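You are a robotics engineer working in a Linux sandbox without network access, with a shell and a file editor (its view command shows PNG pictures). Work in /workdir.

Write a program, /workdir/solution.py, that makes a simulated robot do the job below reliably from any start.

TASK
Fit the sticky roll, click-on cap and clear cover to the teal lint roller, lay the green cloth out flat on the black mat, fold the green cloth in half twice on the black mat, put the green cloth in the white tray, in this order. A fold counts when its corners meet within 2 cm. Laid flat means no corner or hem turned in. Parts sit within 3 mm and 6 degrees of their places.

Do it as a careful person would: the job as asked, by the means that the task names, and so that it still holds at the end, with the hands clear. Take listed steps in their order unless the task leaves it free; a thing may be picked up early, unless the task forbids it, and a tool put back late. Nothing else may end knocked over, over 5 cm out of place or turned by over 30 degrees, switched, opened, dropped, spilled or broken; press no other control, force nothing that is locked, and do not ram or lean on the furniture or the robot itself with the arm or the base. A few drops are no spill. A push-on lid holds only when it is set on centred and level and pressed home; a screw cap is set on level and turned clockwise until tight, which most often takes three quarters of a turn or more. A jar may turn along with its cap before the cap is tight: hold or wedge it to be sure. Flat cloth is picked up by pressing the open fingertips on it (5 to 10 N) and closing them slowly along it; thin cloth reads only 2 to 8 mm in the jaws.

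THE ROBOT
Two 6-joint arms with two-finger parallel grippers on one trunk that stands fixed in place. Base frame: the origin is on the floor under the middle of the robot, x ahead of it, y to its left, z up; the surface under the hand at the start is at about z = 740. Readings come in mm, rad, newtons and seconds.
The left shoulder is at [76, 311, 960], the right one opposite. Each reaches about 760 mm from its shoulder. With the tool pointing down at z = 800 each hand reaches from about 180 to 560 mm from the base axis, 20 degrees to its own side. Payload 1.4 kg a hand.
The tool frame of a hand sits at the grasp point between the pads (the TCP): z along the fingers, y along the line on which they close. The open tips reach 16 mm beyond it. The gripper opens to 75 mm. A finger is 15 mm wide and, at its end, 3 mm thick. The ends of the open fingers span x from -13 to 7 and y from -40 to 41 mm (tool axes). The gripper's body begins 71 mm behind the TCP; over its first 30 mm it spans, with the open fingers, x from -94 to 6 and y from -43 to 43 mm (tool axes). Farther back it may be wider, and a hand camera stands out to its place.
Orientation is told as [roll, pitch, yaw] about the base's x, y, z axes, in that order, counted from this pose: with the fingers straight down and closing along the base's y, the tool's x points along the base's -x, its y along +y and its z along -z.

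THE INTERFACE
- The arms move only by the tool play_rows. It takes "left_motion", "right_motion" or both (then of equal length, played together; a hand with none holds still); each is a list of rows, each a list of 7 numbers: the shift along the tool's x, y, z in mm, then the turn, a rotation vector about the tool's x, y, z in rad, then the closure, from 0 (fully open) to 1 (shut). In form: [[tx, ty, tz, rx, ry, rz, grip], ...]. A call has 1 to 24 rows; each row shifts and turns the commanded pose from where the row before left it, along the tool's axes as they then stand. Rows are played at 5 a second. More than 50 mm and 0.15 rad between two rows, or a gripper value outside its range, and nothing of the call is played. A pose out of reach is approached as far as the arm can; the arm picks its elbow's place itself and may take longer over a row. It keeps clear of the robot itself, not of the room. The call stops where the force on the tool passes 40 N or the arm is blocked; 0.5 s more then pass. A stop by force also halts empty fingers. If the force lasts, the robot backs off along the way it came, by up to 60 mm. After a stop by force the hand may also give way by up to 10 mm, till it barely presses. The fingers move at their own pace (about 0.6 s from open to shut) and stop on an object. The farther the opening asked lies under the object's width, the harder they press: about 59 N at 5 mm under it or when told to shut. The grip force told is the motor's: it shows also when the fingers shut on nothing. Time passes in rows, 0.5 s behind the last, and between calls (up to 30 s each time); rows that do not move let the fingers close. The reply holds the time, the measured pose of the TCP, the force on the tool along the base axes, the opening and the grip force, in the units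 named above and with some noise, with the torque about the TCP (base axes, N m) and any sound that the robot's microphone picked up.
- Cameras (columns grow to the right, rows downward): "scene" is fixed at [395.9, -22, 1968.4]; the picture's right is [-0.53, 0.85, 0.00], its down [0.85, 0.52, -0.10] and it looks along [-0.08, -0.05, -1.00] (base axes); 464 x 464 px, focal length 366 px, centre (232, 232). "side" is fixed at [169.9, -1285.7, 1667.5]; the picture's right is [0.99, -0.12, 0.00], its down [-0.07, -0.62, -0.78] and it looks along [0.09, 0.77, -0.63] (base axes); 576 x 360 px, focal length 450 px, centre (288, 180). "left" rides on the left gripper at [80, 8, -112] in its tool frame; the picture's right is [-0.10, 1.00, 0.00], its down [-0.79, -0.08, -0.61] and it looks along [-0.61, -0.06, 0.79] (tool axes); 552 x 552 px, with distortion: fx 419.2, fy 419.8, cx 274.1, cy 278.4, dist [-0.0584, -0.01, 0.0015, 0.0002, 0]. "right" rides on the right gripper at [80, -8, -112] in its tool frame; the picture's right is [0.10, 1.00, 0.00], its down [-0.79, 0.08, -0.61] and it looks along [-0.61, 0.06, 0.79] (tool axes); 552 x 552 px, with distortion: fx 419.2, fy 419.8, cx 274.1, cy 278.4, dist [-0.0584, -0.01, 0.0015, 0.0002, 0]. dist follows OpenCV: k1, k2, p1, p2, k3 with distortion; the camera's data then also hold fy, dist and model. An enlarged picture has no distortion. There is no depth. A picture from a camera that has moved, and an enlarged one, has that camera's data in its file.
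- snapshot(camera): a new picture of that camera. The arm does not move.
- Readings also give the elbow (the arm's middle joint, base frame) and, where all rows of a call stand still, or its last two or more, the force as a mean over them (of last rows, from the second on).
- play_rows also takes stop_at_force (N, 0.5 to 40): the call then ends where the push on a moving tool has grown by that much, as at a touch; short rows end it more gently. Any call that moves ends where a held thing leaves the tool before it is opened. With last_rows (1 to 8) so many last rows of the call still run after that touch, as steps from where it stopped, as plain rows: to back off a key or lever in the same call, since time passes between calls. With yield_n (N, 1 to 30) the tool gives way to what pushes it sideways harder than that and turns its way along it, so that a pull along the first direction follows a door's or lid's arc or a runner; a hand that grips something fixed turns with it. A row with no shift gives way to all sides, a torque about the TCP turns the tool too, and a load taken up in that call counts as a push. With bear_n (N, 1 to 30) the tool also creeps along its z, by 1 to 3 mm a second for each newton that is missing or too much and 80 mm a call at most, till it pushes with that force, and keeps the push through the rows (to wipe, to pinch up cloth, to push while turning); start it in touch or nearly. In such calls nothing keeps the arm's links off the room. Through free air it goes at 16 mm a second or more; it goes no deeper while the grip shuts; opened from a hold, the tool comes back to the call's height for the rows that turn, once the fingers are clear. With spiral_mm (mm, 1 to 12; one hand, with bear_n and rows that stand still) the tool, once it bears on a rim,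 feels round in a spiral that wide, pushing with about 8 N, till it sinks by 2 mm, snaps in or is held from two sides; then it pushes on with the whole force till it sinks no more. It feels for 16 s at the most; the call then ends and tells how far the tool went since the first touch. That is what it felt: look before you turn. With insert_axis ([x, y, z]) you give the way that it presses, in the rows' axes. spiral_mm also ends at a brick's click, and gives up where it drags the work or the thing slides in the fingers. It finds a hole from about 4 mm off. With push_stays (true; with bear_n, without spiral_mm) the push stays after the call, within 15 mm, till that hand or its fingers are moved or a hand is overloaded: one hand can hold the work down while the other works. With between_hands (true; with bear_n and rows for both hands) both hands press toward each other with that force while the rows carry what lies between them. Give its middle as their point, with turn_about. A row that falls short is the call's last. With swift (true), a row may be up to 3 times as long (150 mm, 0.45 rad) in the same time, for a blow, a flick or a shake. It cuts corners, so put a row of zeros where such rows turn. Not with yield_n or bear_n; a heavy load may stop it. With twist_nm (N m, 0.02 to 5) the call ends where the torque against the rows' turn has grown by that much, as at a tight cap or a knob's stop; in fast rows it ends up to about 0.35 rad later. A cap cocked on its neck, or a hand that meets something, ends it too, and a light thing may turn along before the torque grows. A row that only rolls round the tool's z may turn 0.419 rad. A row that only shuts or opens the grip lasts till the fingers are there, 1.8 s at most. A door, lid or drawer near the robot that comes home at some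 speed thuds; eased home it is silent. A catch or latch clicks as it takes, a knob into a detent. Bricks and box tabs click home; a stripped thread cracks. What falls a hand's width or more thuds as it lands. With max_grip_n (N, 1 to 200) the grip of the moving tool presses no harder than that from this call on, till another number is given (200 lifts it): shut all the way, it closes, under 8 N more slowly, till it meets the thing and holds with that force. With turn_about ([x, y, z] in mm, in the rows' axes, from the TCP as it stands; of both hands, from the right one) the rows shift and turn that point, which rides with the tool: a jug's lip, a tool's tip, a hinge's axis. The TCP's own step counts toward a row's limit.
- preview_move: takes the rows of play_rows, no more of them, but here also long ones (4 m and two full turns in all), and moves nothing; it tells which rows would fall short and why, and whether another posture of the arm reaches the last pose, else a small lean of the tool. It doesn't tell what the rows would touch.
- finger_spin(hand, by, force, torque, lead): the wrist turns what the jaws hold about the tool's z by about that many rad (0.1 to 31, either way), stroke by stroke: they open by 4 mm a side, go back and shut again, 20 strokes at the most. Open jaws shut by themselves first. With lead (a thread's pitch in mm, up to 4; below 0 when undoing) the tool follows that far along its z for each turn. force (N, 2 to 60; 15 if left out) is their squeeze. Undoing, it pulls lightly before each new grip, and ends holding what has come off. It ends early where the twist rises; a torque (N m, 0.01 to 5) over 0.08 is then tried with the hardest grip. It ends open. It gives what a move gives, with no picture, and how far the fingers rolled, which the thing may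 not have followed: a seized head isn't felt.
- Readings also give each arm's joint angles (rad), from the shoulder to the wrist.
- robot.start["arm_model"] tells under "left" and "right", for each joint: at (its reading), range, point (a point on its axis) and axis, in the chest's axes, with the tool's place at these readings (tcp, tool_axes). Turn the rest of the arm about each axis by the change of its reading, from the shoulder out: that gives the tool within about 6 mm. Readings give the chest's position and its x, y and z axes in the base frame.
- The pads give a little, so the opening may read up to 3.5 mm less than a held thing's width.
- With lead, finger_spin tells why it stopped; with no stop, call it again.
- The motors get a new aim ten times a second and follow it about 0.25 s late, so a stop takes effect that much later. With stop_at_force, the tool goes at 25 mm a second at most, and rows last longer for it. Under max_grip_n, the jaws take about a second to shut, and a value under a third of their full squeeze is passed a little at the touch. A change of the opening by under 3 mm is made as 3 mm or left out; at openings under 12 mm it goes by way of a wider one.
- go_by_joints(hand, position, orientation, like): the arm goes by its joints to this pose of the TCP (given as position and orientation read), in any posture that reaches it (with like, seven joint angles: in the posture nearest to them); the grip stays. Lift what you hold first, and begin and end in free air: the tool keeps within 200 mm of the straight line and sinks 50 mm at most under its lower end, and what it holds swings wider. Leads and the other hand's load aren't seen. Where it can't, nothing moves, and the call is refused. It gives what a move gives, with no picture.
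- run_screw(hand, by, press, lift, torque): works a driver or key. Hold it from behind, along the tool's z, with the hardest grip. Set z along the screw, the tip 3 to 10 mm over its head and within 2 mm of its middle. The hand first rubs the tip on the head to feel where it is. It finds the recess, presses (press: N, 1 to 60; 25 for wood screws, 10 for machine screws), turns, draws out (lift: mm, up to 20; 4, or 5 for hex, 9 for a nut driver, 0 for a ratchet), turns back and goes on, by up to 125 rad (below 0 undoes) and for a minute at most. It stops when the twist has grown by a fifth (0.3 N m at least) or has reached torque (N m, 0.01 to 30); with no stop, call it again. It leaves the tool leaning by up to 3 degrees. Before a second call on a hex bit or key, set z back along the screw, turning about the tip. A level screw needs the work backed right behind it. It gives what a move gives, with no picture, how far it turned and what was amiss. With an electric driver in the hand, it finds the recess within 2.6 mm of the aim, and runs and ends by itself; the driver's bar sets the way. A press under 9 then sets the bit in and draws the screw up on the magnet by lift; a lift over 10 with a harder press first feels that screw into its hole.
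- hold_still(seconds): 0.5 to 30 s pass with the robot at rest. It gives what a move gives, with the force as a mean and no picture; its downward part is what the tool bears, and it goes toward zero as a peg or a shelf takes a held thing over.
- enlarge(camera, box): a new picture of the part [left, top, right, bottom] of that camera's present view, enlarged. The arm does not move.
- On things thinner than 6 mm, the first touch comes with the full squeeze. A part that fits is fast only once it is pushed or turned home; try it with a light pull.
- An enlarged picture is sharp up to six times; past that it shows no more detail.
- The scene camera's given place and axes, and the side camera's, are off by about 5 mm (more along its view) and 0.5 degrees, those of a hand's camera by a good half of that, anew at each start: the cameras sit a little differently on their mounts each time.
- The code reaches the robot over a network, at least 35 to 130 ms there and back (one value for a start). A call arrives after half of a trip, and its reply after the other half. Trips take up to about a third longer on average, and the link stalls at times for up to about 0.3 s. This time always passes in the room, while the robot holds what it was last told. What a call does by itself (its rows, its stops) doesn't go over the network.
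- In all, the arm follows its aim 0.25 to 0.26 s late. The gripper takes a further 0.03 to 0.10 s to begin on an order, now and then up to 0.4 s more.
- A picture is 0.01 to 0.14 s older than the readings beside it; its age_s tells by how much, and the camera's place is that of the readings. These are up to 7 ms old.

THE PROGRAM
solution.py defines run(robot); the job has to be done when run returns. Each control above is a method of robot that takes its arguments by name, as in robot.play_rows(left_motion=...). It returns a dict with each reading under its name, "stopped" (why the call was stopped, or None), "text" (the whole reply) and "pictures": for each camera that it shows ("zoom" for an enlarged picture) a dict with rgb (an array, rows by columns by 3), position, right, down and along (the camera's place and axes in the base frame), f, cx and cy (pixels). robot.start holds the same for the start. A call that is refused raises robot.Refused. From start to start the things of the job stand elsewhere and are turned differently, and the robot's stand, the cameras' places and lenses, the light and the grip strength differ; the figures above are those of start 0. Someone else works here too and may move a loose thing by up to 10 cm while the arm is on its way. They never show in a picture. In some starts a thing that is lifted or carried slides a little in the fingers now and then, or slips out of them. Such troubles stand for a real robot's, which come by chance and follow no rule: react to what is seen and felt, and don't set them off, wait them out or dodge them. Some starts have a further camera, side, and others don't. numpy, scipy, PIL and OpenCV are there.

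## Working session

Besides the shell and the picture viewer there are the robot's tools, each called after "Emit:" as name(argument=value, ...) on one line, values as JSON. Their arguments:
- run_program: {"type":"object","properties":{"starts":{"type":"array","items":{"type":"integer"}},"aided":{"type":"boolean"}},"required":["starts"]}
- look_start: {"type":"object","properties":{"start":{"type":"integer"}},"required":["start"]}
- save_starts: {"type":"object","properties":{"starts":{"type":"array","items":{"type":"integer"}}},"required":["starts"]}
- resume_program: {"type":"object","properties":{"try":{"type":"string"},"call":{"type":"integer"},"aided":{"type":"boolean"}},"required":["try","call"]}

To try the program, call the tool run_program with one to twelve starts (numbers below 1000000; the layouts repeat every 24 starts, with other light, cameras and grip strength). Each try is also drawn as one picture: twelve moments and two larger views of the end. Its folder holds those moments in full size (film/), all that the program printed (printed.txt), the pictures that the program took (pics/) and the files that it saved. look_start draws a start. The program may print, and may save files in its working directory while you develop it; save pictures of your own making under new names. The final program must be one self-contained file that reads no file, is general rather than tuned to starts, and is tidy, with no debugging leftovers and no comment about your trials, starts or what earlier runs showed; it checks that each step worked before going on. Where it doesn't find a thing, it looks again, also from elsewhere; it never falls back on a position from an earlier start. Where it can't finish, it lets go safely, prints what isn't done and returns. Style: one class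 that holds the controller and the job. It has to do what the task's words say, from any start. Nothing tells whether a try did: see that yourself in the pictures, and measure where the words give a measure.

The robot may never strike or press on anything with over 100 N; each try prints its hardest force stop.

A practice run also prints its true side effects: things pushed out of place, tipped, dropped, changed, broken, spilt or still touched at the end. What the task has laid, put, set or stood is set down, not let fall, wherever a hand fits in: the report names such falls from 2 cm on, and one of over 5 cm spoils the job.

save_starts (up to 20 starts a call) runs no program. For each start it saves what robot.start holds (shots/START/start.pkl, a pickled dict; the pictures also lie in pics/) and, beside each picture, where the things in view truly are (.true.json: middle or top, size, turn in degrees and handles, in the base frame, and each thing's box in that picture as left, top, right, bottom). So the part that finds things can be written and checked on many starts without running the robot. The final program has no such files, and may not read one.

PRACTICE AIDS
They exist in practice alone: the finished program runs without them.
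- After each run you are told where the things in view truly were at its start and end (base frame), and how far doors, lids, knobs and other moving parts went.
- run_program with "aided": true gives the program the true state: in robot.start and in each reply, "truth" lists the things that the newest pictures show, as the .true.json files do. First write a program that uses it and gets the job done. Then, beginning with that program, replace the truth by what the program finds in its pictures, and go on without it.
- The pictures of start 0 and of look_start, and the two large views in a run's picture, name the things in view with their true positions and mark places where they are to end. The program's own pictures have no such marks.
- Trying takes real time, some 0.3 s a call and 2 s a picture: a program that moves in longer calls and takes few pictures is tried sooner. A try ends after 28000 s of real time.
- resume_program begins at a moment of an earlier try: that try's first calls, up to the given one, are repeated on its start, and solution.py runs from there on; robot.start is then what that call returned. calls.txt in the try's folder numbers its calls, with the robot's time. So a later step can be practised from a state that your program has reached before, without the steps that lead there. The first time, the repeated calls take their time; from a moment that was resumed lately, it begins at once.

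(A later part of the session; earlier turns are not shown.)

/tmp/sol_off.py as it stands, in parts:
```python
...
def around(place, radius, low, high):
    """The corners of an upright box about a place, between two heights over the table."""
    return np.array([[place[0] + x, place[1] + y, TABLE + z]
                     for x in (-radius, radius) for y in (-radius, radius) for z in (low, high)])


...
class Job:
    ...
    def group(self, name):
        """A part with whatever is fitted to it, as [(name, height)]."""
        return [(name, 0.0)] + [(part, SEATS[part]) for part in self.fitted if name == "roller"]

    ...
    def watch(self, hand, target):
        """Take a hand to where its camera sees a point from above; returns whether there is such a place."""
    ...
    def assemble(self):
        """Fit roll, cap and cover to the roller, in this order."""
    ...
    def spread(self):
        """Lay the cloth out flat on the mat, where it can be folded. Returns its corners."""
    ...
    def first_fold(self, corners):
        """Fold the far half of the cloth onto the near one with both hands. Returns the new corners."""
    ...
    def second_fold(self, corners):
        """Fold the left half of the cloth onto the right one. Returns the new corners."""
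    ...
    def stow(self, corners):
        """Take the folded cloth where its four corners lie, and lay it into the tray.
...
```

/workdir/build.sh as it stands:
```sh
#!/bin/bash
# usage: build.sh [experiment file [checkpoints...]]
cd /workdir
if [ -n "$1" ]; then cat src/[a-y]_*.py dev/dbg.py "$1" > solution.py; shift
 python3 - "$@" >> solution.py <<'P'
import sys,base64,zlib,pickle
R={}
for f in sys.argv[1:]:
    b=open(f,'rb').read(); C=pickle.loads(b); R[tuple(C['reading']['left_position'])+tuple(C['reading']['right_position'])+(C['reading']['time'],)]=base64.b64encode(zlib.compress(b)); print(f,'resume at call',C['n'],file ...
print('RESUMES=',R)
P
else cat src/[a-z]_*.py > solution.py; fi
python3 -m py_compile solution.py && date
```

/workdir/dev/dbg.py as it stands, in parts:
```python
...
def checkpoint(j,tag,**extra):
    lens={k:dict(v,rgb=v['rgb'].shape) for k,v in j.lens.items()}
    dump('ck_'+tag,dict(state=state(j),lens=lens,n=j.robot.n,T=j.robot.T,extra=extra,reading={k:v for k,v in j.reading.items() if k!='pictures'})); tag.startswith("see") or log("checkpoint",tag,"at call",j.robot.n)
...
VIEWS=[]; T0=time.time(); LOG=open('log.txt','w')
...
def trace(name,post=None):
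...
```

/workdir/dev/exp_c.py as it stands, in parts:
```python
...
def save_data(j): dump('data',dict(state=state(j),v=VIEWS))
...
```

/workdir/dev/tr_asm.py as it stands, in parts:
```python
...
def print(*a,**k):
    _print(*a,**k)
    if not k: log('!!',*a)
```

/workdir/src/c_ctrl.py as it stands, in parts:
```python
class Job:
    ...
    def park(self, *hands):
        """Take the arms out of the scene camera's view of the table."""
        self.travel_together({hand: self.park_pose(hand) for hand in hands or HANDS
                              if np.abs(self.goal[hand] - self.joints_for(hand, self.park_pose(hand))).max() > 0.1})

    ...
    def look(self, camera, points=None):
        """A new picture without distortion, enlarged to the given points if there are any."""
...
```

View /workdir/dev/t.png

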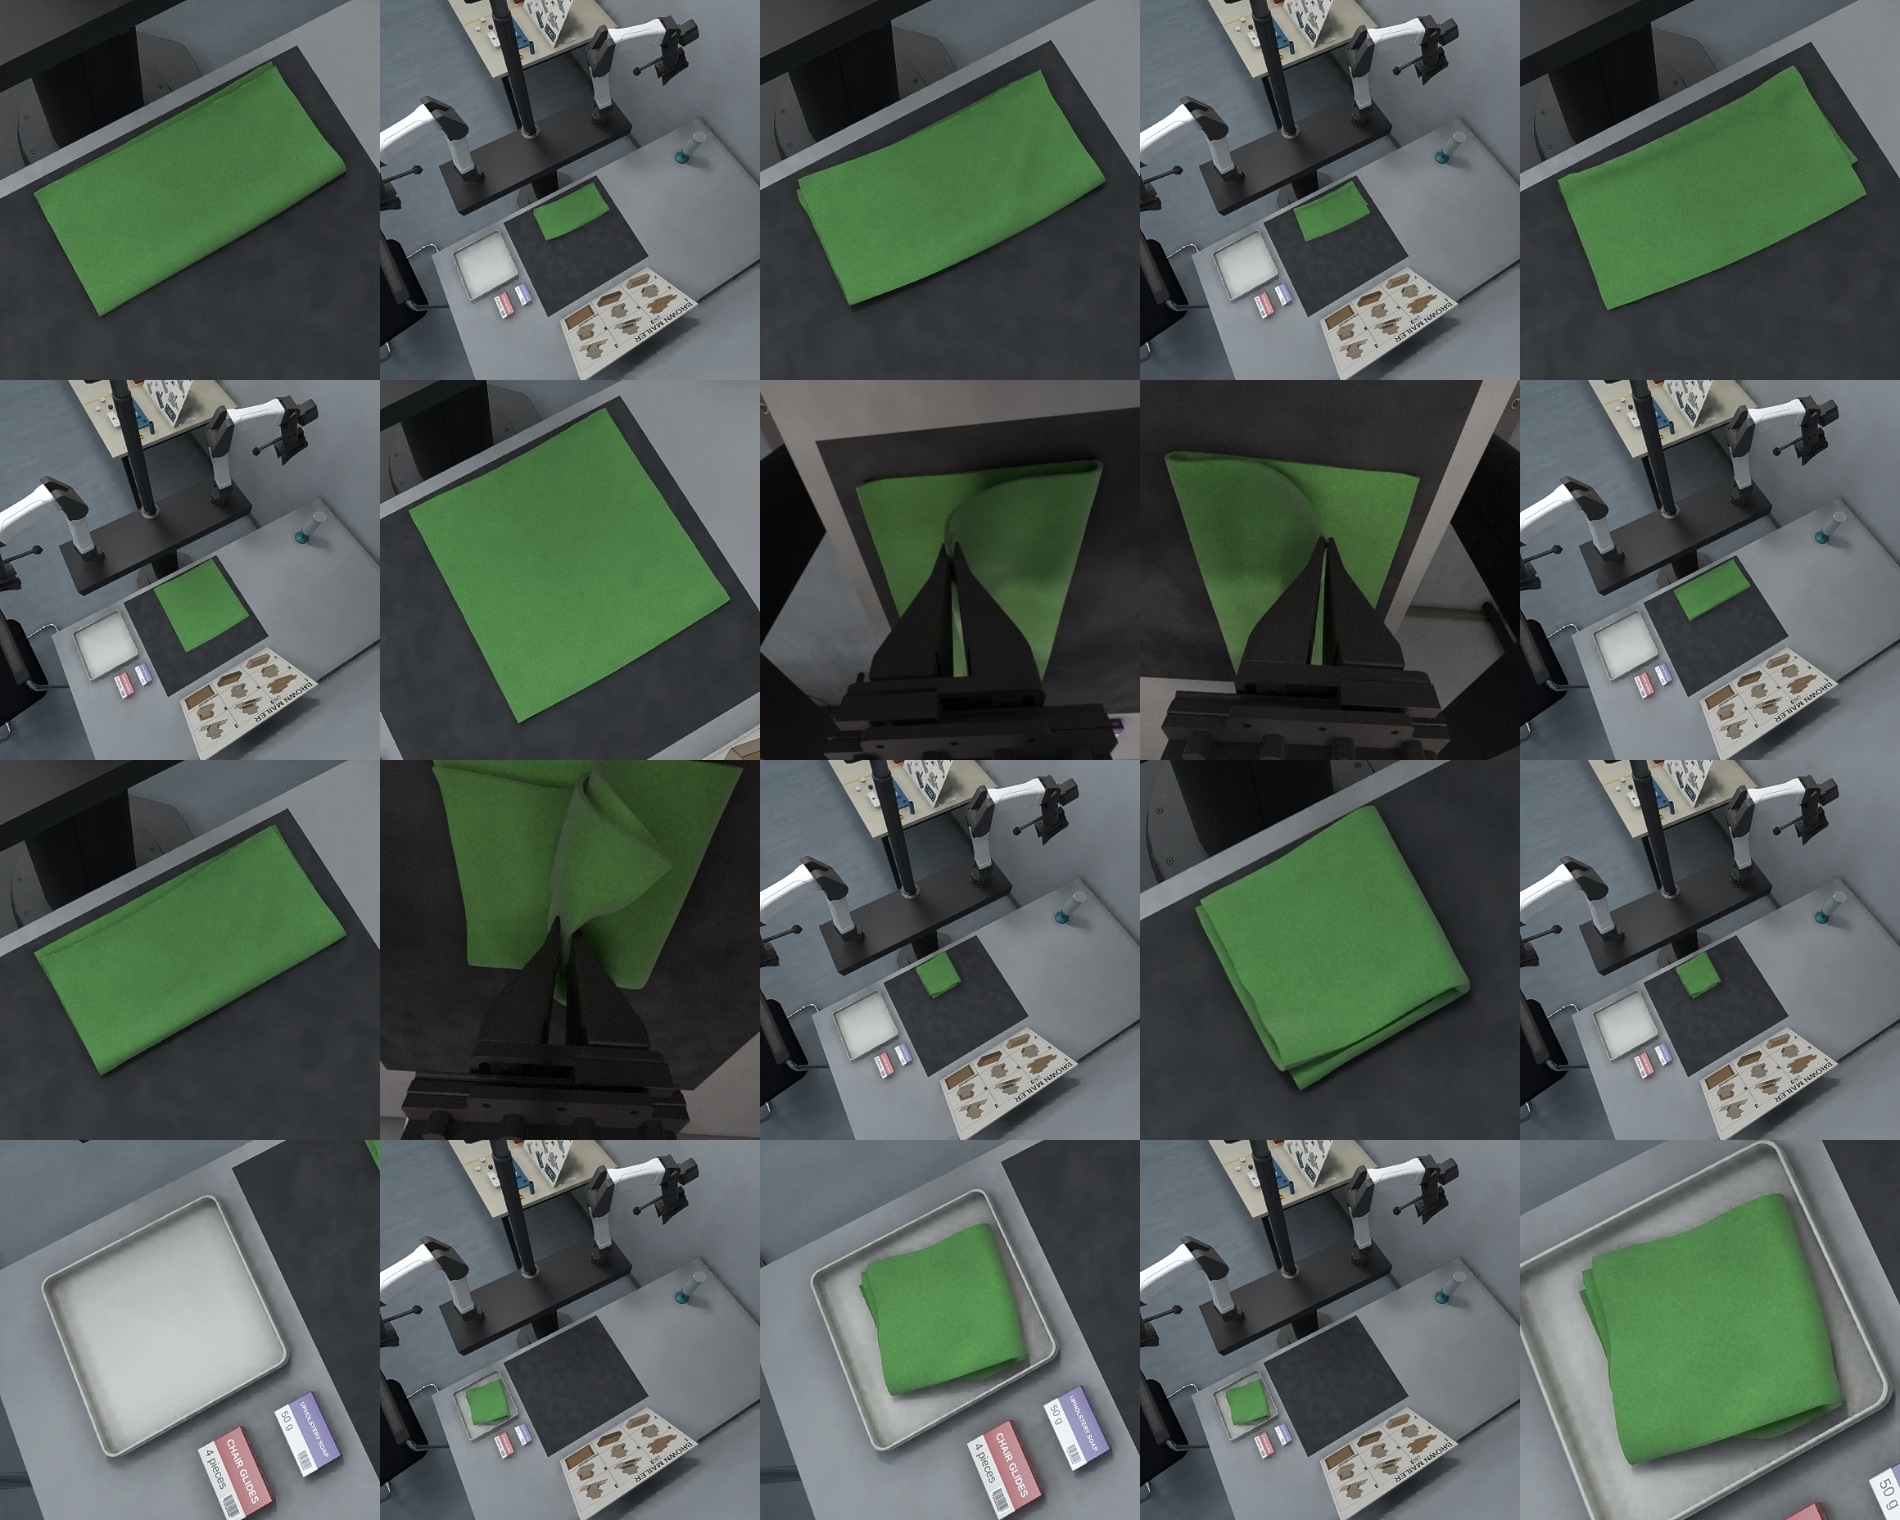

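```bash
cd /workdir && cat > solution.py <<'E'
def run(robot):
    pass
E
sed -n 395,420p runs/053_start1002/calls.txt | tr '\n' ';'; cat dev/tr_cl.py; cat dev/stow.py | head -60; cat dev/e3.py
```

```text
395 727.0 s play_rows;396 728.5 s play_rows;397 729.7 s play_rows;398 731.6 s play_rows;399 735.9 s play_rows;400 736.0 s enlarge;401 736.1 s enlarge;402 738.4 s play_rows;403 739.2 s play_rows;404 740.0 s play_rows;405 740.9 s play_rows;406 742.3 s play_rows;407 744.1 s play_rows;408 745.1 s play_rows;409 746.8 s play_rows;410 750.0 s play_rows;411 753.2 s play_rows;412 753.4 s enlarge;413 753.5 s enlarge;414 754.8 s play_rows;415 758.2 s play_rows;416 761.4 s play_rows;417 762.8 s play_rows;418 764.2 s play_rows;419 765.3 s play_rows;420 767.7 s play_rows;def tipof(j,h): return fingertips(j.pose(h))
def ori(j,h): P=j.pose(h); return np.degrees([direction(-P[:3,0]),np.arccos(-P[2,2])]).round().astype(int).tolist()
def ii(x): return np.round(x).astype(int).tolist()
def cl(j):
    t=j.robot.T.get('green cloth')
    return '' if t is None or 'black mat' not in j.robot.T else f"{ii(mine(j,t['own_corners']))} open {t['lies_open']} top {t['top_z']:.0f}"
def side(j,tag,p,half=60):
    if 'side' not in j.lens: return
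    L=j.lens['side']; u=project(dict(pose=camera_pose(L),f=L['f'],centre=np.array([L['cx'],L['cy']])),np.array(p,float))
    u=np.clip(u,[half*1.6,half],[576-half*1.6,360-half]); r=j.robot.enlarge(camera='side',box=[int(u[0]-half*1.6),int(u[1]-half),int(u[0]+half*1.6),int(u[1]+half)]); VIEWS.append(dict(camera='side',rgb=r['pictures']['zoom']['rgb'],tag=f'{j.robot.n} {tag}'))
def save_data(j): dump('data',dict(state=state(j),v=VIEWS))
def seen(j,o):
    VIEWS.pop(-2); c,m=quadrangle(o,j.view); say(j,f'SEE A={area(o)/1e3:.1f} sides {ii(side_lengths(c))} stray {m:.1f}',cl(j)); save_data(j)
    checkpoint(j,'see%d'%j.robot.n)
def pinched(j,r,p,*a,**k):
    say(j,' pinch',j.stack[-1:],[(h[0],j.width(h),ii(tipof(j,h)),ori(j,h)) for h in p],cl(j))
    [v for v in VIEWS if v['camera']=='scene'][-1].setdefault('marks',[]).extend(fingertips(j.pose_at(h,q[0])) for h,q in p.items())
trace('see_cloth',seen); trace('pinch',pinched)
trace('carry',lambda j,r,p,a,b,s: say(j,'  carry',b,[(j.width(h),ii(tipof(j,h))) for h in p],cl(j)) if 'spread' not in j.stack or b in (7,11) else 0)
trace('farthest_cloth',lambda j,r,h,*a: say(j,'  farthest',h,r))
trace('release',lambda j,r,*a: say(j,' released',cl(j)))
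trace('see_tray',lambda j,r: say(j,'tray',j.tray[:2]-j.mat[:2],np.degrees(j.tray[2])))
trace('land',lambda j,r,p,t: say(j,' targets',{h:ii(x) for h,x in t.items()}))

for n in ('draw_out','lay_out'): trace(n)
trace('spread',lambda j,r: (say(j,'FLAT',ii(r)),checkpoint(j,'flat',c=r)))
trace('first_fold',lambda j,r,*a: (say(j,'FOLD1',ii(side_lengths(r))),checkpoint(j,'f1',c=r)))
trace('second_fold',lambda j,r,*a: (say(j,'FOLD2',ii(side_lengths(r))),checkpoint(j,'f2',c=r)))
trace('stow',lambda j,r,*a: say(j,'STOWED'))
def glimpse(j,tag):
    j.robot.enlarge(camera='scene',box=[0,0,464,464]); say(j,'   '+tag,cl(j))
trace('set_grips',lambda j,r,*a,**k: say(j,'   opened',cl(j)) if j.stack[-1:]==['smooth_out'] else 0)
trace('smooth_out',lambda j,r,*a: say(j,' smoothed',cl(j))); trace('pat',lambda j,r,*a: say(j,' patted',cl(j)))
trace('see_folded',lambda j,r,*a: log('   gaps',np.array(r[1])))
import sys,glob,re,ast,numpy as np
for f in sorted(sum([glob.glob('/workdir/runs/'+p+'/log.txt') for p in sys.argv[1:]],[])):
    L=open(f).read().split('\n'); ks=[k for k,l in enumerate(L) if "pinch ['stow']" in l]
    for k in ks:
        rows=[[l for l in L[:k] if ' SEE ' in l][-1]]+[l for l in L[k:k+12] if 'open' in l][:6]
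        C=[np.array(ast.literal_eval(re.search(r'(\[\[[-\d, \[\]]+\]\]) open',l).group(1)),float) for l in rows]; o=np.argsort(C[0][:,2]); print(f[14:-8],re.search(r"\('r', [\d.]+",L[k]).group(0))
        R=np.array([[1,1],[-1,1]])/2**.5
        for l,c in zip(rows,C):
            c=c[o]; d=(c[:,:2]-c[:,:2].mean(0))@R.T
            if 'carry' in l or 'SEE' in l and l is not rows[0]: continue
            print('   ',l.split()[3][:7].ljust(8),'inward',d[:,0].round().astype(int),'across',d[:,1].round().astype(int),'z',(c[:,2]-740).astype(int))
def close_up(j,c):
    side(j,'s',[*c.mean(0),745],40)
@guarded
def run(j):
    c,_=quadrangle(j.see_cloth(),j.view)
    try: c=j.first_fold(c)
    except Trouble as t: log(t); c,_=quadrangle(j.see_cloth(),j.view,(3,5,12,5))
    close_up(j,c)
    try: c=j.second_fold(c)
    except Trouble as t: log(t); c,_=quadrangle(j.see_cloth(),j.view,(4,5,16,16))
    close_up(j,c)
```

Emit:
resume_program(try="053_start1002", call=412)

```text
start 1002: the program ran to its end; ended at 753 s after 0 calls; force stops 0; side effects: none; picture: runs/058_start1002/film.png
truly, at the start (base frame, mm): teal lint roller middle [698.0, 244.0, 832.0], turned 96.0 degrees; sticky roll middle [497.0, 349.0, 790.0], turned -157.0 degrees; clear cover middle [614.0, 419.0, 800.0], turned 32.0 degrees; click-on cap middle [455.0, 201.0, 746.0], turned 10.0 degrees; green cloth middle [347.0, 305.0, 762.0], its own corners [[258.0, 340.0, 745.0], [344.0, 267.0, 741.0], [297.0, 227.0, 768.0], [426.0, 440.0, 746.0]], 22% lying open; black mat top [475.0, -55.0, 740.0], turned -90.0 degrees; cloth tray top [385.0, -435.0, 744.0], turned -90.0 degrees
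truly, at the end (base frame, mm): teal lint roller middle [382.0, 609.0, 832.0], turned 145.0 degrees; sticky roll middle [382.0, 610.0, 864.0], turned -105.0 degrees; clear cover middle [383.0, 611.0, 874.0], turned 63.0 degrees; click-on cap middle [382.0, 609.0, 921.0], turned 56.0 degrees; green cloth middle [349.0, 4.0, 744.0], its own corners [[270.0, 156.0, 753.0], [285.0, -154.0, 753.0], [271.0, -156.0, 745.0], [270.0, 163.0, 750.0]], 51% lying open; black mat top [475.0, -55.0, 740.0], turned -90.0 degrees; cloth tray top [385.0, -435.0, 744.0], turned -90.0 degrees; white tray middle [385.0, -435.0, 752.0], turned -90.0 degrees
```

Emit:
resume_program(try="053_start1002", call=438)

```text
start 1002: the program ran to its end; ended at 796 s after 0 calls; force stops 0; side effects: none; picture: runs/059_start1002/film.png
truly, at the start (base frame, mm): teal lint roller middle [698.0, 244.0, 832.0], turned 96.0 degrees; sticky roll middle [497.0, 349.0, 790.0], turned -157.0 degrees; clear cover middle [614.0, 419.0, 800.0], turned 32.0 degrees; click-on cap middle [455.0, 201.0, 746.0], turned 10.0 degrees; green cloth middle [347.0, 305.0, 762.0], its own corners [[258.0, 340.0, 745.0], [344.0, 267.0, 741.0], [297.0, 227.0, 768.0], [426.0, 440.0, 746.0]], 22% lying open; black mat top [475.0, -55.0, 740.0], turned -90.0 degrees; cloth tray top [385.0, -435.0, 744.0], turned -90.0 degrees
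truly, at the end (base frame, mm): teal lint roller middle [382.0, 609.0, 832.0], turned 145.0 degrees; clear cover middle [383.0, 611.0, 874.0], turned 63.0 degrees; green cloth middle [346.0, -66.0, 749.0], its own corners [[269.0, -143.0, 747.0], [283.0, -140.0, 746.0], [271.0, -143.0, 742.0], [267.0, -137.0, 748.0]], 27% lying open; black mat top [475.0, -55.0, 740.0], turned -90.0 degrees; cloth tray top [385.0, -435.0, 744.0], turned -90.0 degrees; white tray middle [385.0, -435.0, 752.0], turned -90.0 degrees
```

Emit:
resume_program(try="053_start1002", call=452)

```text
start 1002: the program ran to its end; ended at 829 s after 0 calls; force stops 0; side effects: none; picture: runs/060_start1002/film.png
truly, at the start (base frame, mm): teal lint roller middle [698.0, 244.0, 832.0], turned 96.0 degrees; sticky roll middle [497.0, 349.0, 790.0], turned -157.0 degrees; clear cover middle [614.0, 419.0, 800.0], turned 32.0 degrees; click-on cap middle [455.0, 201.0, 746.0], turned 10.0 degrees; green cloth middle [347.0, 305.0, 762.0], its own corners [[258.0, 340.0, 745.0], [344.0, 267.0, 741.0], [297.0, 227.0, 768.0], [426.0, 440.0, 746.0]], 22% lying open; black mat top [475.0, -55.0, 740.0], turned -90.0 degrees; cloth tray top [385.0, -435.0, 744.0], turned -90.0 degrees
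truly, at the end (base frame, mm): teal lint roller middle [382.0, 609.0, 832.0], turned 145.0 degrees; clear cover middle [383.0, 611.0, 874.0], turned 63.0 degrees; green cloth middle [388.0, -423.0, 758.0], its own corners [[302.0, -492.0, 762.0], [316.0, -488.0, 754.0], [314.0, -498.0, 754.0], [299.0, -483.0, 760.0]], 25% lying open; black mat top [475.0, -55.0, 740.0], turned -90.0 degrees; cloth tray top [385.0, -435.0, 744.0], turned -90.0 degrees; white tray middle [385.0, -435.0, 752.0], turned -90.0 degrees; chair glide pack middle [570.0, -430.0, 749.0], turned 0.0 degrees; upholstery soap pack middle [570.0, -345.0, 749.0], turned 0.0 degrees
```

```bash
cd /workdir && cat > dev/gaps.py <<'E'
import sys,glob,re,ast,numpy as np,itertools
rows=[]
for f in sorted(sum([glob.glob('/workdir/runs/'+p+'/log.txt') for p in (sys.argv[1:] or ['*'])],[])):
    L=open(f).read().split('\n'); stage=None
    for k,l in enumerate(L):
        m=re.search(r"pinch \['(\w+)'\]",l)
        if m: stage=m.group(1)
        if l.startswith('   gaps'):
            see=[x for x in L[:k] if ' SEE ' in x][-1]; m=re.search(r'(\[\[[-\d, \[\]]+\]\]) open',see)
            if not m: continue
            c=np.array(ast.literal_eval(m.group(1)),float); g=np.array(l.split('[')[1].split(']')[0].split(),float)
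            if stage=='first_fold':
                c=c[np.argsort(-c[:,1])]; t=[np.linalg.norm((c[0]-c[1])[:2]),np.linalg.norm((c[2]-c[3])[:2])]; t3=[np.linalg.norm(c[0]-c[1]),np.linalg.norm(c[2]-c[3])]
                print(f[14:-8].ljust(15),stage.ljust(12),'meas',g,'true',np.round(t),np.round(t3))
            else:
                t=max(np.linalg.norm((a-b)[:2]) for a,b in itertools.combinations(c,2)); t3=max(np.linalg.norm(a-b) for a,b in itertools.combinations(c,2))
                print(f[14:-8].ljust(15),str(stage).ljust(12),'meas',g[-1],'true',round(t),round(t3))
E
python3 dev/gaps.py | sort -k2,2 -s | cut -c1-90; cat dev/tr_asm.py >/dev/null; python3 dev/stow.py '04*' | head -90
```

```text
040_start50 ('r', 8.8
    SEE      inward [-1  1 -1  2] across [ 7 -2 -7  2] z [ 4  5  9 12]
    pinch    inward [ 2 -2  0  0] across [-6  2 -1  5] z [ 2 14 13 26]
    release  inward [-2  1 -1  1] across [ 7 -6 -8  8] z [ 6 10 13 15]
    patted   inward [-2  1 -1  1] across [  7  -8 -10  11] z [ 7 10 13 11]
040_start51 ('r', 11.2
    SEE      inward [ 0  3 -3  0] across [ 4 -5  2 -1] z [ 2  7 13 16]
    pinch    inward [-1  0 -3  4] across [ 0 -5  3  2] z [15 13 32 33]
    release  inward [ 1  4 -4  0] across [-1 -6  2  5] z [13 17 26 29]
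    patted   inward [ 1  3 -4  0] across [ 1 -7  2  4] z [10 11 18 21]
040_start55 ('r', 8.2
    SEE      inward [ 1  0 -3  3] across [ 8 -9  3 -2] z [ 4  7  7 18]
    pinch    inward [-1 -2 -4  8] across [ 1 -8  8 -1] z [ 9 22 17 37]
    release  inward [ 0 -3 -2  5] across [10 -4  0 -6] z [11 25 22 34]
    patted   inward [ 1 -4 -2  4] across [10 -5 -1 -4] z [ 8 16 13 21]
040_start59 ('r', 6.3
    SEE      inward [ 1 -1 -4  4] across [ 7  0 -5 -3] z [ 7 10 15 16]
    pinch    inward [-1  0 -2  3] across [ 1 -1 -2  2] z [ 7 14 28 39]
    release  inward [ 2  3 -4 -1] across [-2 -4  4  2] z [ 6 13 15 24]
    patted   inward [ 2  3 -5  0] across [-2 -5  5  2] z [ 6 12 14 19]
040_start61 ('r', 8.6
    SEE      inward [ 1  0 -2  1] across [-1 -7  5  3] z [ 5  6  8 15]
    pinch    inward [-1  0  1  1] across [-1 -3  3  2] z [ 7 16 27 39]
    release  inward [ 0  1 -1  0] across [-7 -4  4  7] z [11 23 32 39]
    patted   inward [ 1  2 -2 -1] across [-8 -3  4  7] z [11 13 15 22]
040_start62 ('r', 8.8
    SEE      inward [-6  2 -1  5] across [ 2 -5 -4  7] z [ 2  7 12 15]
    pinch    inward [-6  1 -2  8] across [ 1 -2 -4  5] z [12 17 25 27]
    release  inward [-4  2 -3  6] across [ 2 -8 -4  9] z [12 16 24 23]
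    patted   inward [-4  1 -3  5] across [ 1 -8 -4 11] z [11 12 18 20]Traceback (most recent call last):
  File "/workdir/dev/gaps.py", line 11, in <module>
    c=np.array(ast.literal_eval(m.group(1)),float); g=np.array(l.split('[')[1].split(']')[0].split(),float)
                                                      ~~~~~~~~^^^^^^^^^^^^^^^^^^^^^^^^^^^^^^^^^^^^^^^^^^^^^
ValueError: could not convert string to float: 'np.float64(11.652413352393562),'
```

```bash
cd /workdir && sed -i "s/g=np.array(l.split('\[')\[1\].split('\]')\[0\].split(),float)/g=np.round([float(x) for x in re.findall(r'\\\\d+\\\\.\\\\d*',l)],1)/" dev/gaps.py && python3 dev/gaps.py | sort -k2,2 -s | cut -c1-90; ls runs | tail -75 | tr '\n' ' '
```

```text
040_start50     first_fold   meas [11.7  8.5  5.2 11.2] true [ 9. 13.] [ 9. 15.]
040_start51     first_fold   meas [13.8 13.4  2.6  9.8] true [13. 13.] [13. 15.]
040_start55     first_fold   meas [7.5 0.  5.8 5. ] true [9. 6.] [18.  9.]
040_start59     first_fold   meas [12.2  5.2 10.8  6.6] true [16. 11.] [16. 13.]
040_start61     first_fold   meas [20.7 10.8 12.1  2.1] true [27. 14.] [28. 17.]
040_start61     first_fold   meas [14.1  5.4  6.5  4.9] true [16. 13.] [18. 19.]
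040_start61     first_fold   meas [13.1  7.3  4.9  3.8] true [15.  6.] [17.  6.]
040_start62     first_fold   meas [12.1 10.4  0.1 11.7] true [ 9. 10.] [10. 11.]
040_start50     second_fold  meas 6.5 true 14 15
040_start51     second_fold  meas 2.4 true 10 15
040_start55     second_fold  meas 5.5 true 16 17
040_start59     second_fold  meas 4.7 true 13 15
040_start61     second_fold  meas 2.9 true 26 28
040_start61     second_fold  meas 2.4 true 13 14
040_start62     second_fold  meas 5.2 true 13 18
040_start50     stow         meas 13.4 true 21 21
040_start51     stow         meas 0.0 true 11 15
040_start55     stow         meas 8.6 true 16 19
040_start59     stow         meas 0.0 true 13 14
040_start61     stow         meas 0.0 true 15 19
040_start62     stow         meas 14.6 true 20 22
034_start9 035_start23 036_start23 037_start1 038_start23 039_start1 040_start50 040_start51 040_start55 040_start59 040_start61 040_start62 041_start51 042_start51 043_start105 043_start107 043_start112 043_start119 044_start0 044_start1 044_start10 044_start12 044_start2 044_start3 044_start4 044_start5 044_start6 044_start7 044_start8 044_start9 045_start200 045_start201 045_start202 045_start203 045_start204 045_start205 045_start206 045_start207 045_start208 045_start209 045_start210 045_start211 046_start1 046_start3 046_start6 046_start9 047_start0 047_start10 047_start12 047_start2 047_start4 047_start7 048_start0 049_start10 050_start7 051_start1 051_start11 051_start13 051_start2 051_start4 051_start6 052_start0 053_start1000 053_start1001 053_start1002 053_start1003 053_start1004 053_start1005 054_start1005 055_start1005 056_start1005 057_start1005 058_start1002 059_start1002 060_start1002 
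```

```bash
cd /workdir && cat > dev/e12.py <<'E'
MEETING=60.0
def close_ups(j,c,yaw):
    # oblique looks at the corner bundle with the right hand
    if j.watch('right',np.append(c,TABLE+10.0)):
        j.stack.append('closeup'); j.look('right',around(c,45.0,0.0,30.0)); j.stack.pop()
trace('see_folded',lambda j,r,*a: VIEWS[-1].update(folded=(r,a,list(j.stack))))
@guarded
def run(j):
    if not RESUMES: j.assemble(); checkpoint(j,'asm')
    for k in range(5):
        c=j.spread()
        try: j.stow(j.second_fold(j.first_fold(c)))
        except SETBACKS as s: print('Trying again:',str(s)[:60])
        save_data(j)
    j.park()
E
cat dev/tr_asm.py dev/tr_cl.py dev/e12.py > dev/exp_c.py; ./build.sh dev/exp_c.py
```

```text
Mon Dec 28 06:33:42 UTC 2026
```

Emit:
run_program(starts=[0,5,18,19,21,14], aided=true)

```text
start 0: the program ran to its end; ended at 1989 s after 1010 calls; force stops 0; side effects: none; picture: runs/061_start0/film.png
truly, at the start (base frame, mm): teal lint roller middle [488.0, 79.0, 832.0], turned -100.0 degrees; sticky roll middle [644.0, 99.0, 790.0], turned -118.0 degrees; clear cover middle [478.0, 184.0, 800.0], turned -87.0 degrees; click-on cap middle [652.0, 204.0, 746.0], turned 73.0 degrees; green cloth middle [329.0, 167.0, 762.0], its own corners [[237.0, 199.0, 747.0], [329.0, 122.0, 741.0], [275.0, 91.0, 776.0], [427.0, 289.0, 746.0]], 23% lying open; black mat top [475.0, -205.0, 740.0], turned -90.0 degrees; cloth tray top [385.0, -585.0, 744.0], turned -90.0 degrees
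truly, at the end (base frame, mm): teal lint roller middle [483.0, 439.0, 832.0], turned -54.0 degrees; sticky roll middle [483.0, 440.0, 864.0], turned -93.0 degrees; clear cover middle [484.0, 440.0, 874.0], turned -50.0 degrees; click-on cap middle [483.0, 439.0, 921.0], turned 118.0 degrees; green cloth middle [385.0, -590.0, 756.0], its own corners [[308.0, -668.0, 751.0], [321.0, -671.0, 746.0], [305.0, -651.0, 757.0], [311.0, -670.0, 755.0]], 25% lying open; black mat top [475.0, -205.0, 740.0], turned -90.0 degrees; cloth tray top [385.0, -586.0, 744.0], turned -90.0 degrees; white tray middle [385.0, -586.0, 752.0], turned -90.0 degrees
Trying again: the cloth is not neatly folded
Trying again: the cloth is not neatly folded
Trying again: the fingers missed the cloth
Trying again: the cloth could not be carried: stopped in row 5 (right hand): the held thing left the tool; the commanded pose is now the measured one
Trying again: the fingers missed the cloth
Trying again: the fingers missed the cloth
Trying again: the fingers missed the cloth
Trying again: the fingers missed the cloth

start 5: the program ran to its end; ended at 2713 s after 1293 calls; force stops 0; side effects: none; picture: runs/061_start5/film.png
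truly, at the start (base frame, mm): teal lint roller middle [486.0, 171.0, 832.0], turned 166.0 degrees; sticky roll middle [618.0, 232.0, 790.0], turned -179.0 degrees; clear cover middle [587.0, 115.0, 800.0], turned 163.0 degrees; click-on cap middle [444.0, 322.0, 746.0], turned -166.0 degrees; green cloth middle [308.0, 102.0, 764.0], its own corners [[216.0, 128.0, 755.0], [301.0, 65.0, 742.0], [248.0, 45.0, 769.0], [390.0, 229.0, 743.0]], 23% lying open; black mat top [425.0, -205.0, 740.0], turned -90.0 degrees; cloth tray top [335.0, -585.0, 744.0], turned -90.0 degrees
truly, at the end (base frame, mm): teal lint roller middle [410.0, 554.0, 832.0], turned -137.0 degrees; sticky roll middle [411.0, 554.0, 864.0], turned -132.0 degrees; clear cover middle [412.0, 554.0, 874.0], turned -139.0 degrees; click-on cap middle [410.0, 554.0, 921.0], turned -131.0 degrees; green cloth middle [335.0, -586.0, 755.0], its own corners [[253.0, -663.0, 760.0], [274.0, -656.0, 760.0], [257.0, -662.0, 751.0], [262.0, -668.0, 753.0]], 25% lying open; black mat top [425.0, -205.0, 740.0], turned -90.0 degrees; cloth tray top [335.0, -586.0, 744.0], turned -90.0 degrees; white tray middle [335.0, -586.0, 752.0], turned -90.0 degrees
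Trying again: the cloth could not be carried: stopped in row 5 (right hand): the held thing left the tool; the commanded pose is now the measured one
Trying again: the cloth could not be carried: stopped in row 3 (left hand): the held thing left the tool; the commanded pose is now the measured one
Trying again: the cloth could not be carried: stopped in row 4 (right hand): the held thing left the tool; the commanded pose is now the measured one
Trying again: the cloth could not be carried: stopped in row 4 (left hand): the held thing left the tool; the commanded pose is now the measured one
Trying again: the fingers missed the cloth
Trying again: the cloth could not be carried: stopped in row 5 (right hand): the held thing left the tool; the commanded pose is now the measured one
Trying again: the fingers missed the cloth
Trying again: no clear way for the left arm
Trying again: no clear way for the left arm
Trying again: no clear way for the left arm
Trying again: the fingers missed the cloth

start 18: the program ran to its end; ended at 1969 s after 987 calls; force stops 0; side effects: none; picture: runs/061_start18/film.png
truly, at the start (base frame, mm): teal lint roller middle [698.0, 244.0, 832.0], turned 96.0 degrees; sticky roll middle [497.0, 349.0, 790.0], turned -157.0 degrees; clear cover middle [614.0, 419.0, 800.0], turned 32.0 degrees; click-on cap middle [455.0, 201.0, 746.0], turned 10.0 degrees; green cloth middle [347.0, 305.0, 762.0], its own corners [[258.0, 340.0, 745.0], [344.0, 267.0, 741.0], [297.0, 227.0, 768.0], [426.0, 440.0, 746.0]], 22% lying open; black mat top [475.0, -55.0, 740.0], turned -90.0 degrees; cloth tray top [385.0, -435.0, 744.0], turned -90.0 degrees
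truly, at the end (base frame, mm): teal lint roller middle [398.0, 591.0, 832.0], turned 142.0 degrees; sticky roll middle [398.0, 591.0, 864.0], turned -120.0 degrees; clear cover middle [399.0, 592.0, 874.0], turned 65.0 degrees; click-on cap middle [398.0, 591.0, 921.0], turned 53.0 degrees; green cloth middle [385.0, -437.0, 754.0], its own corners [[321.0, -509.0, 746.0], [302.0, -507.0, 751.0], [304.0, -518.0, 748.0], [321.0, -514.0, 748.0]], 26% lying open; black mat top [475.0, -55.0, 740.0], turned -90.0 degrees; cloth tray top [385.0, -435.0, 744.0], turned -90.0 degrees; white tray middle [385.0, -435.0, 752.0], turned -90.0 degrees
Trying again: the cloth is not neatly folded
Trying again: the fingers missed the cloth
Trying again: the fingers missed the cloth
Trying again: the fingers missed the cloth

start 19: the program ran to its end; ended at 1292 s after 684 calls; force stops 3, the hardest at 40 N; side effects: green cloth is still touched; picture: runs/061_start19/film.png
truly, at the start (base frame, mm): teal lint roller middle [426.0, 319.0, 832.0], turned 33.0 degrees; sticky roll middle [544.0, 327.0, 790.0], turned -109.0 degrees; clear cover middle [674.0, 311.0, 800.0], turned 144.0 degrees; click-on cap middle [441.0, 419.0, 746.0], turned -106.0 degrees; green cloth middle [301.0, 420.0, 765.0], its own corners [[217.0, 467.0, 754.0], [292.0, 383.0, 742.0], [228.0, 372.0, 771.0], [405.0, 535.0, 742.0]], 21% lying open; black mat top [425.0, -5.0, 740.0], turned -90.0 degrees; cloth tray top [335.0, -385.0, 744.0], turned -90.0 degrees
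truly, at the end (base frame, mm): teal lint roller middle [286.0, 683.0, 832.0], turned 90.0 degrees; sticky roll middle [287.0, 684.0, 864.0], turned -45.0 degrees; clear cover middle [287.0, 684.0, 874.0], turned -152.0 degrees; click-on cap middle [286.0, 683.0, 921.0], turned -77.0 degrees; green cloth middle [161.0, 593.0, 843.0], its own corners [[111.0, 561.0, 1018.0], [44.0, 570.0, 768.0], [315.0, 580.0, 784.0], [69.0, 592.0, 773.0]], 21% lying open; black mat top [425.0, -5.0, 740.0], turned -90.0 degrees; cloth tray top [335.0, -385.0, 744.0], turned -90.0 degrees; white tray middle [335.0, -385.0, 752.0], turned -90.0 degrees
Trying again: the fingers missed the cloth
Trying again: the arms were stopped on their way
Trying again: the cloth is not all in the tray
Trying again: the fingers missed the cloth
Trying again: the cloth is not all in the tray
Trying again: the fingers missed the cloth
Trying again: the fingers missed the cloth
Trying again: the fingers missed the cloth
Trying again: the fingers missed the cloth

start 21: the program ran to its end; ended at 2059 s after 1005 calls; force stops 0; side effects: none; picture: runs/061_start21/film.png
truly, at the start (base frame, mm): teal lint roller middle [490.0, 96.0, 832.0], turned -78.0 degrees; sticky roll middle [697.0, 91.0, 790.0], turned 96.0 degrees; clear cover middle [603.0, 72.0, 800.0], turned -51.0 degrees; click-on cap middle [537.0, 201.0, 746.0], turned 129.0 degrees; green cloth middle [345.0, 120.0, 763.0], its own corners [[259.0, 162.0, 743.0], [342.0, 78.0, 741.0], [270.0, 74.0, 766.0], [437.0, 245.0, 744.0]], 23% lying open; black mat top [475.0, -205.0, 740.0], turned -90.0 degrees; cloth tray top [385.0, -585.0, 744.0], turned -90.0 degrees
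truly, at the end (base frame, mm): teal lint roller middle [498.0, 336.0, 832.0], turned -47.0 degrees; sticky roll middle [498.0, 336.0, 864.0], turned 169.0 degrees; clear cover middle [497.0, 335.0, 874.0], turned -21.0 degrees; click-on cap middle [498.0, 336.0, 921.0], turned 149.0 degrees; green cloth middle [388.0, -589.0, 756.0], its own corners [[325.0, -668.0, 746.0], [321.0, -662.0, 757.0], [315.0, -676.0, 752.0], [316.0, -670.0, 746.0]], 25% lying open; black mat top [475.0, -205.0, 740.0], turned -90.0 degrees; cloth tray top [385.0, -585.0, 744.0], turned -90.0 degrees; white tray middle [385.0, -585.0, 752.0], turned -90.0 degrees
Trying again: the cloth could not be carried: stopped in row 4 (left hand): the held thing left the tool; the commanded pose is now the measured one
Trying again: the cloth could not be carried: stopped in row 5 (right hand): the held thing left the tool; the commanded pose is now the measured one
Trying again: the fingers missed the cloth
Trying again: the cloth is not neatly folded
Trying again: the cloth is not neatly folded

start 14: the program ran to its end; ended at 1921 s after 1009 calls; force stops 0; side effects: none; picture: runs/061_start14/film.png
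truly, at the start (base frame, mm): teal lint roller middle [535.0, 350.0, 832.0], turned -144.0 degrees; sticky roll middle [730.0, 166.0, 790.0], turned 23.0 degrees; clear cover middle [640.0, 122.0, 800.0], turned 41.0 degrees; click-on cap middle [521.0, 167.0, 746.0], turned 42.0 degrees; green cloth middle [342.0, 206.0, 764.0], its own corners [[272.0, 270.0, 756.0], [333.0, 158.0, 742.0], [292.0, 128.0, 784.0], [430.0, 329.0, 745.0]], 22% lying open; black mat top [475.0, -155.0, 740.0], turned -90.0 degrees; cloth tray top [385.0, -535.0, 744.0], turned -90.0 degrees
truly, at the end (base frame, mm): teal lint roller middle [543.0, 351.0, 832.0], turned -143.0 degrees; sticky roll middle [543.0, 352.0, 864.0], turned 87.0 degrees; clear cover middle [543.0, 352.0, 874.0], turned 66.0 degrees; click-on cap middle [543.0, 351.0, 921.0], turned 82.0 degrees; green cloth middle [384.0, -539.0, 756.0], its own corners [[313.0, -614.0, 768.0], [326.0, -629.0, 756.0], [309.0, -607.0, 754.0], [323.0, -619.0, 752.0]], 26% lying open; black mat top [475.0, -155.0, 740.0], turned -90.0 degrees; cloth tray top [386.0, -536.0, 744.0], turned -90.0 degrees; white tray middle [386.0, -536.0, 752.0], turned -90.0 degrees
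Trying again: the cloth is not neatly folded
Trying again: the cloth could not be carried: it slipped out of the fingers
Trying again: the cloth could not be carried: stopped in row 5 (right hand): the held thing left the tool; the commanded pose is now the measured one
Trying again: the fingers missed the cloth
Trying again: the cloth could not be carried: stopped in row 5 (left hand): the held thing left the tool; the commanded pose is now the measured one
Trying again: the cloth is not all in the tray
```

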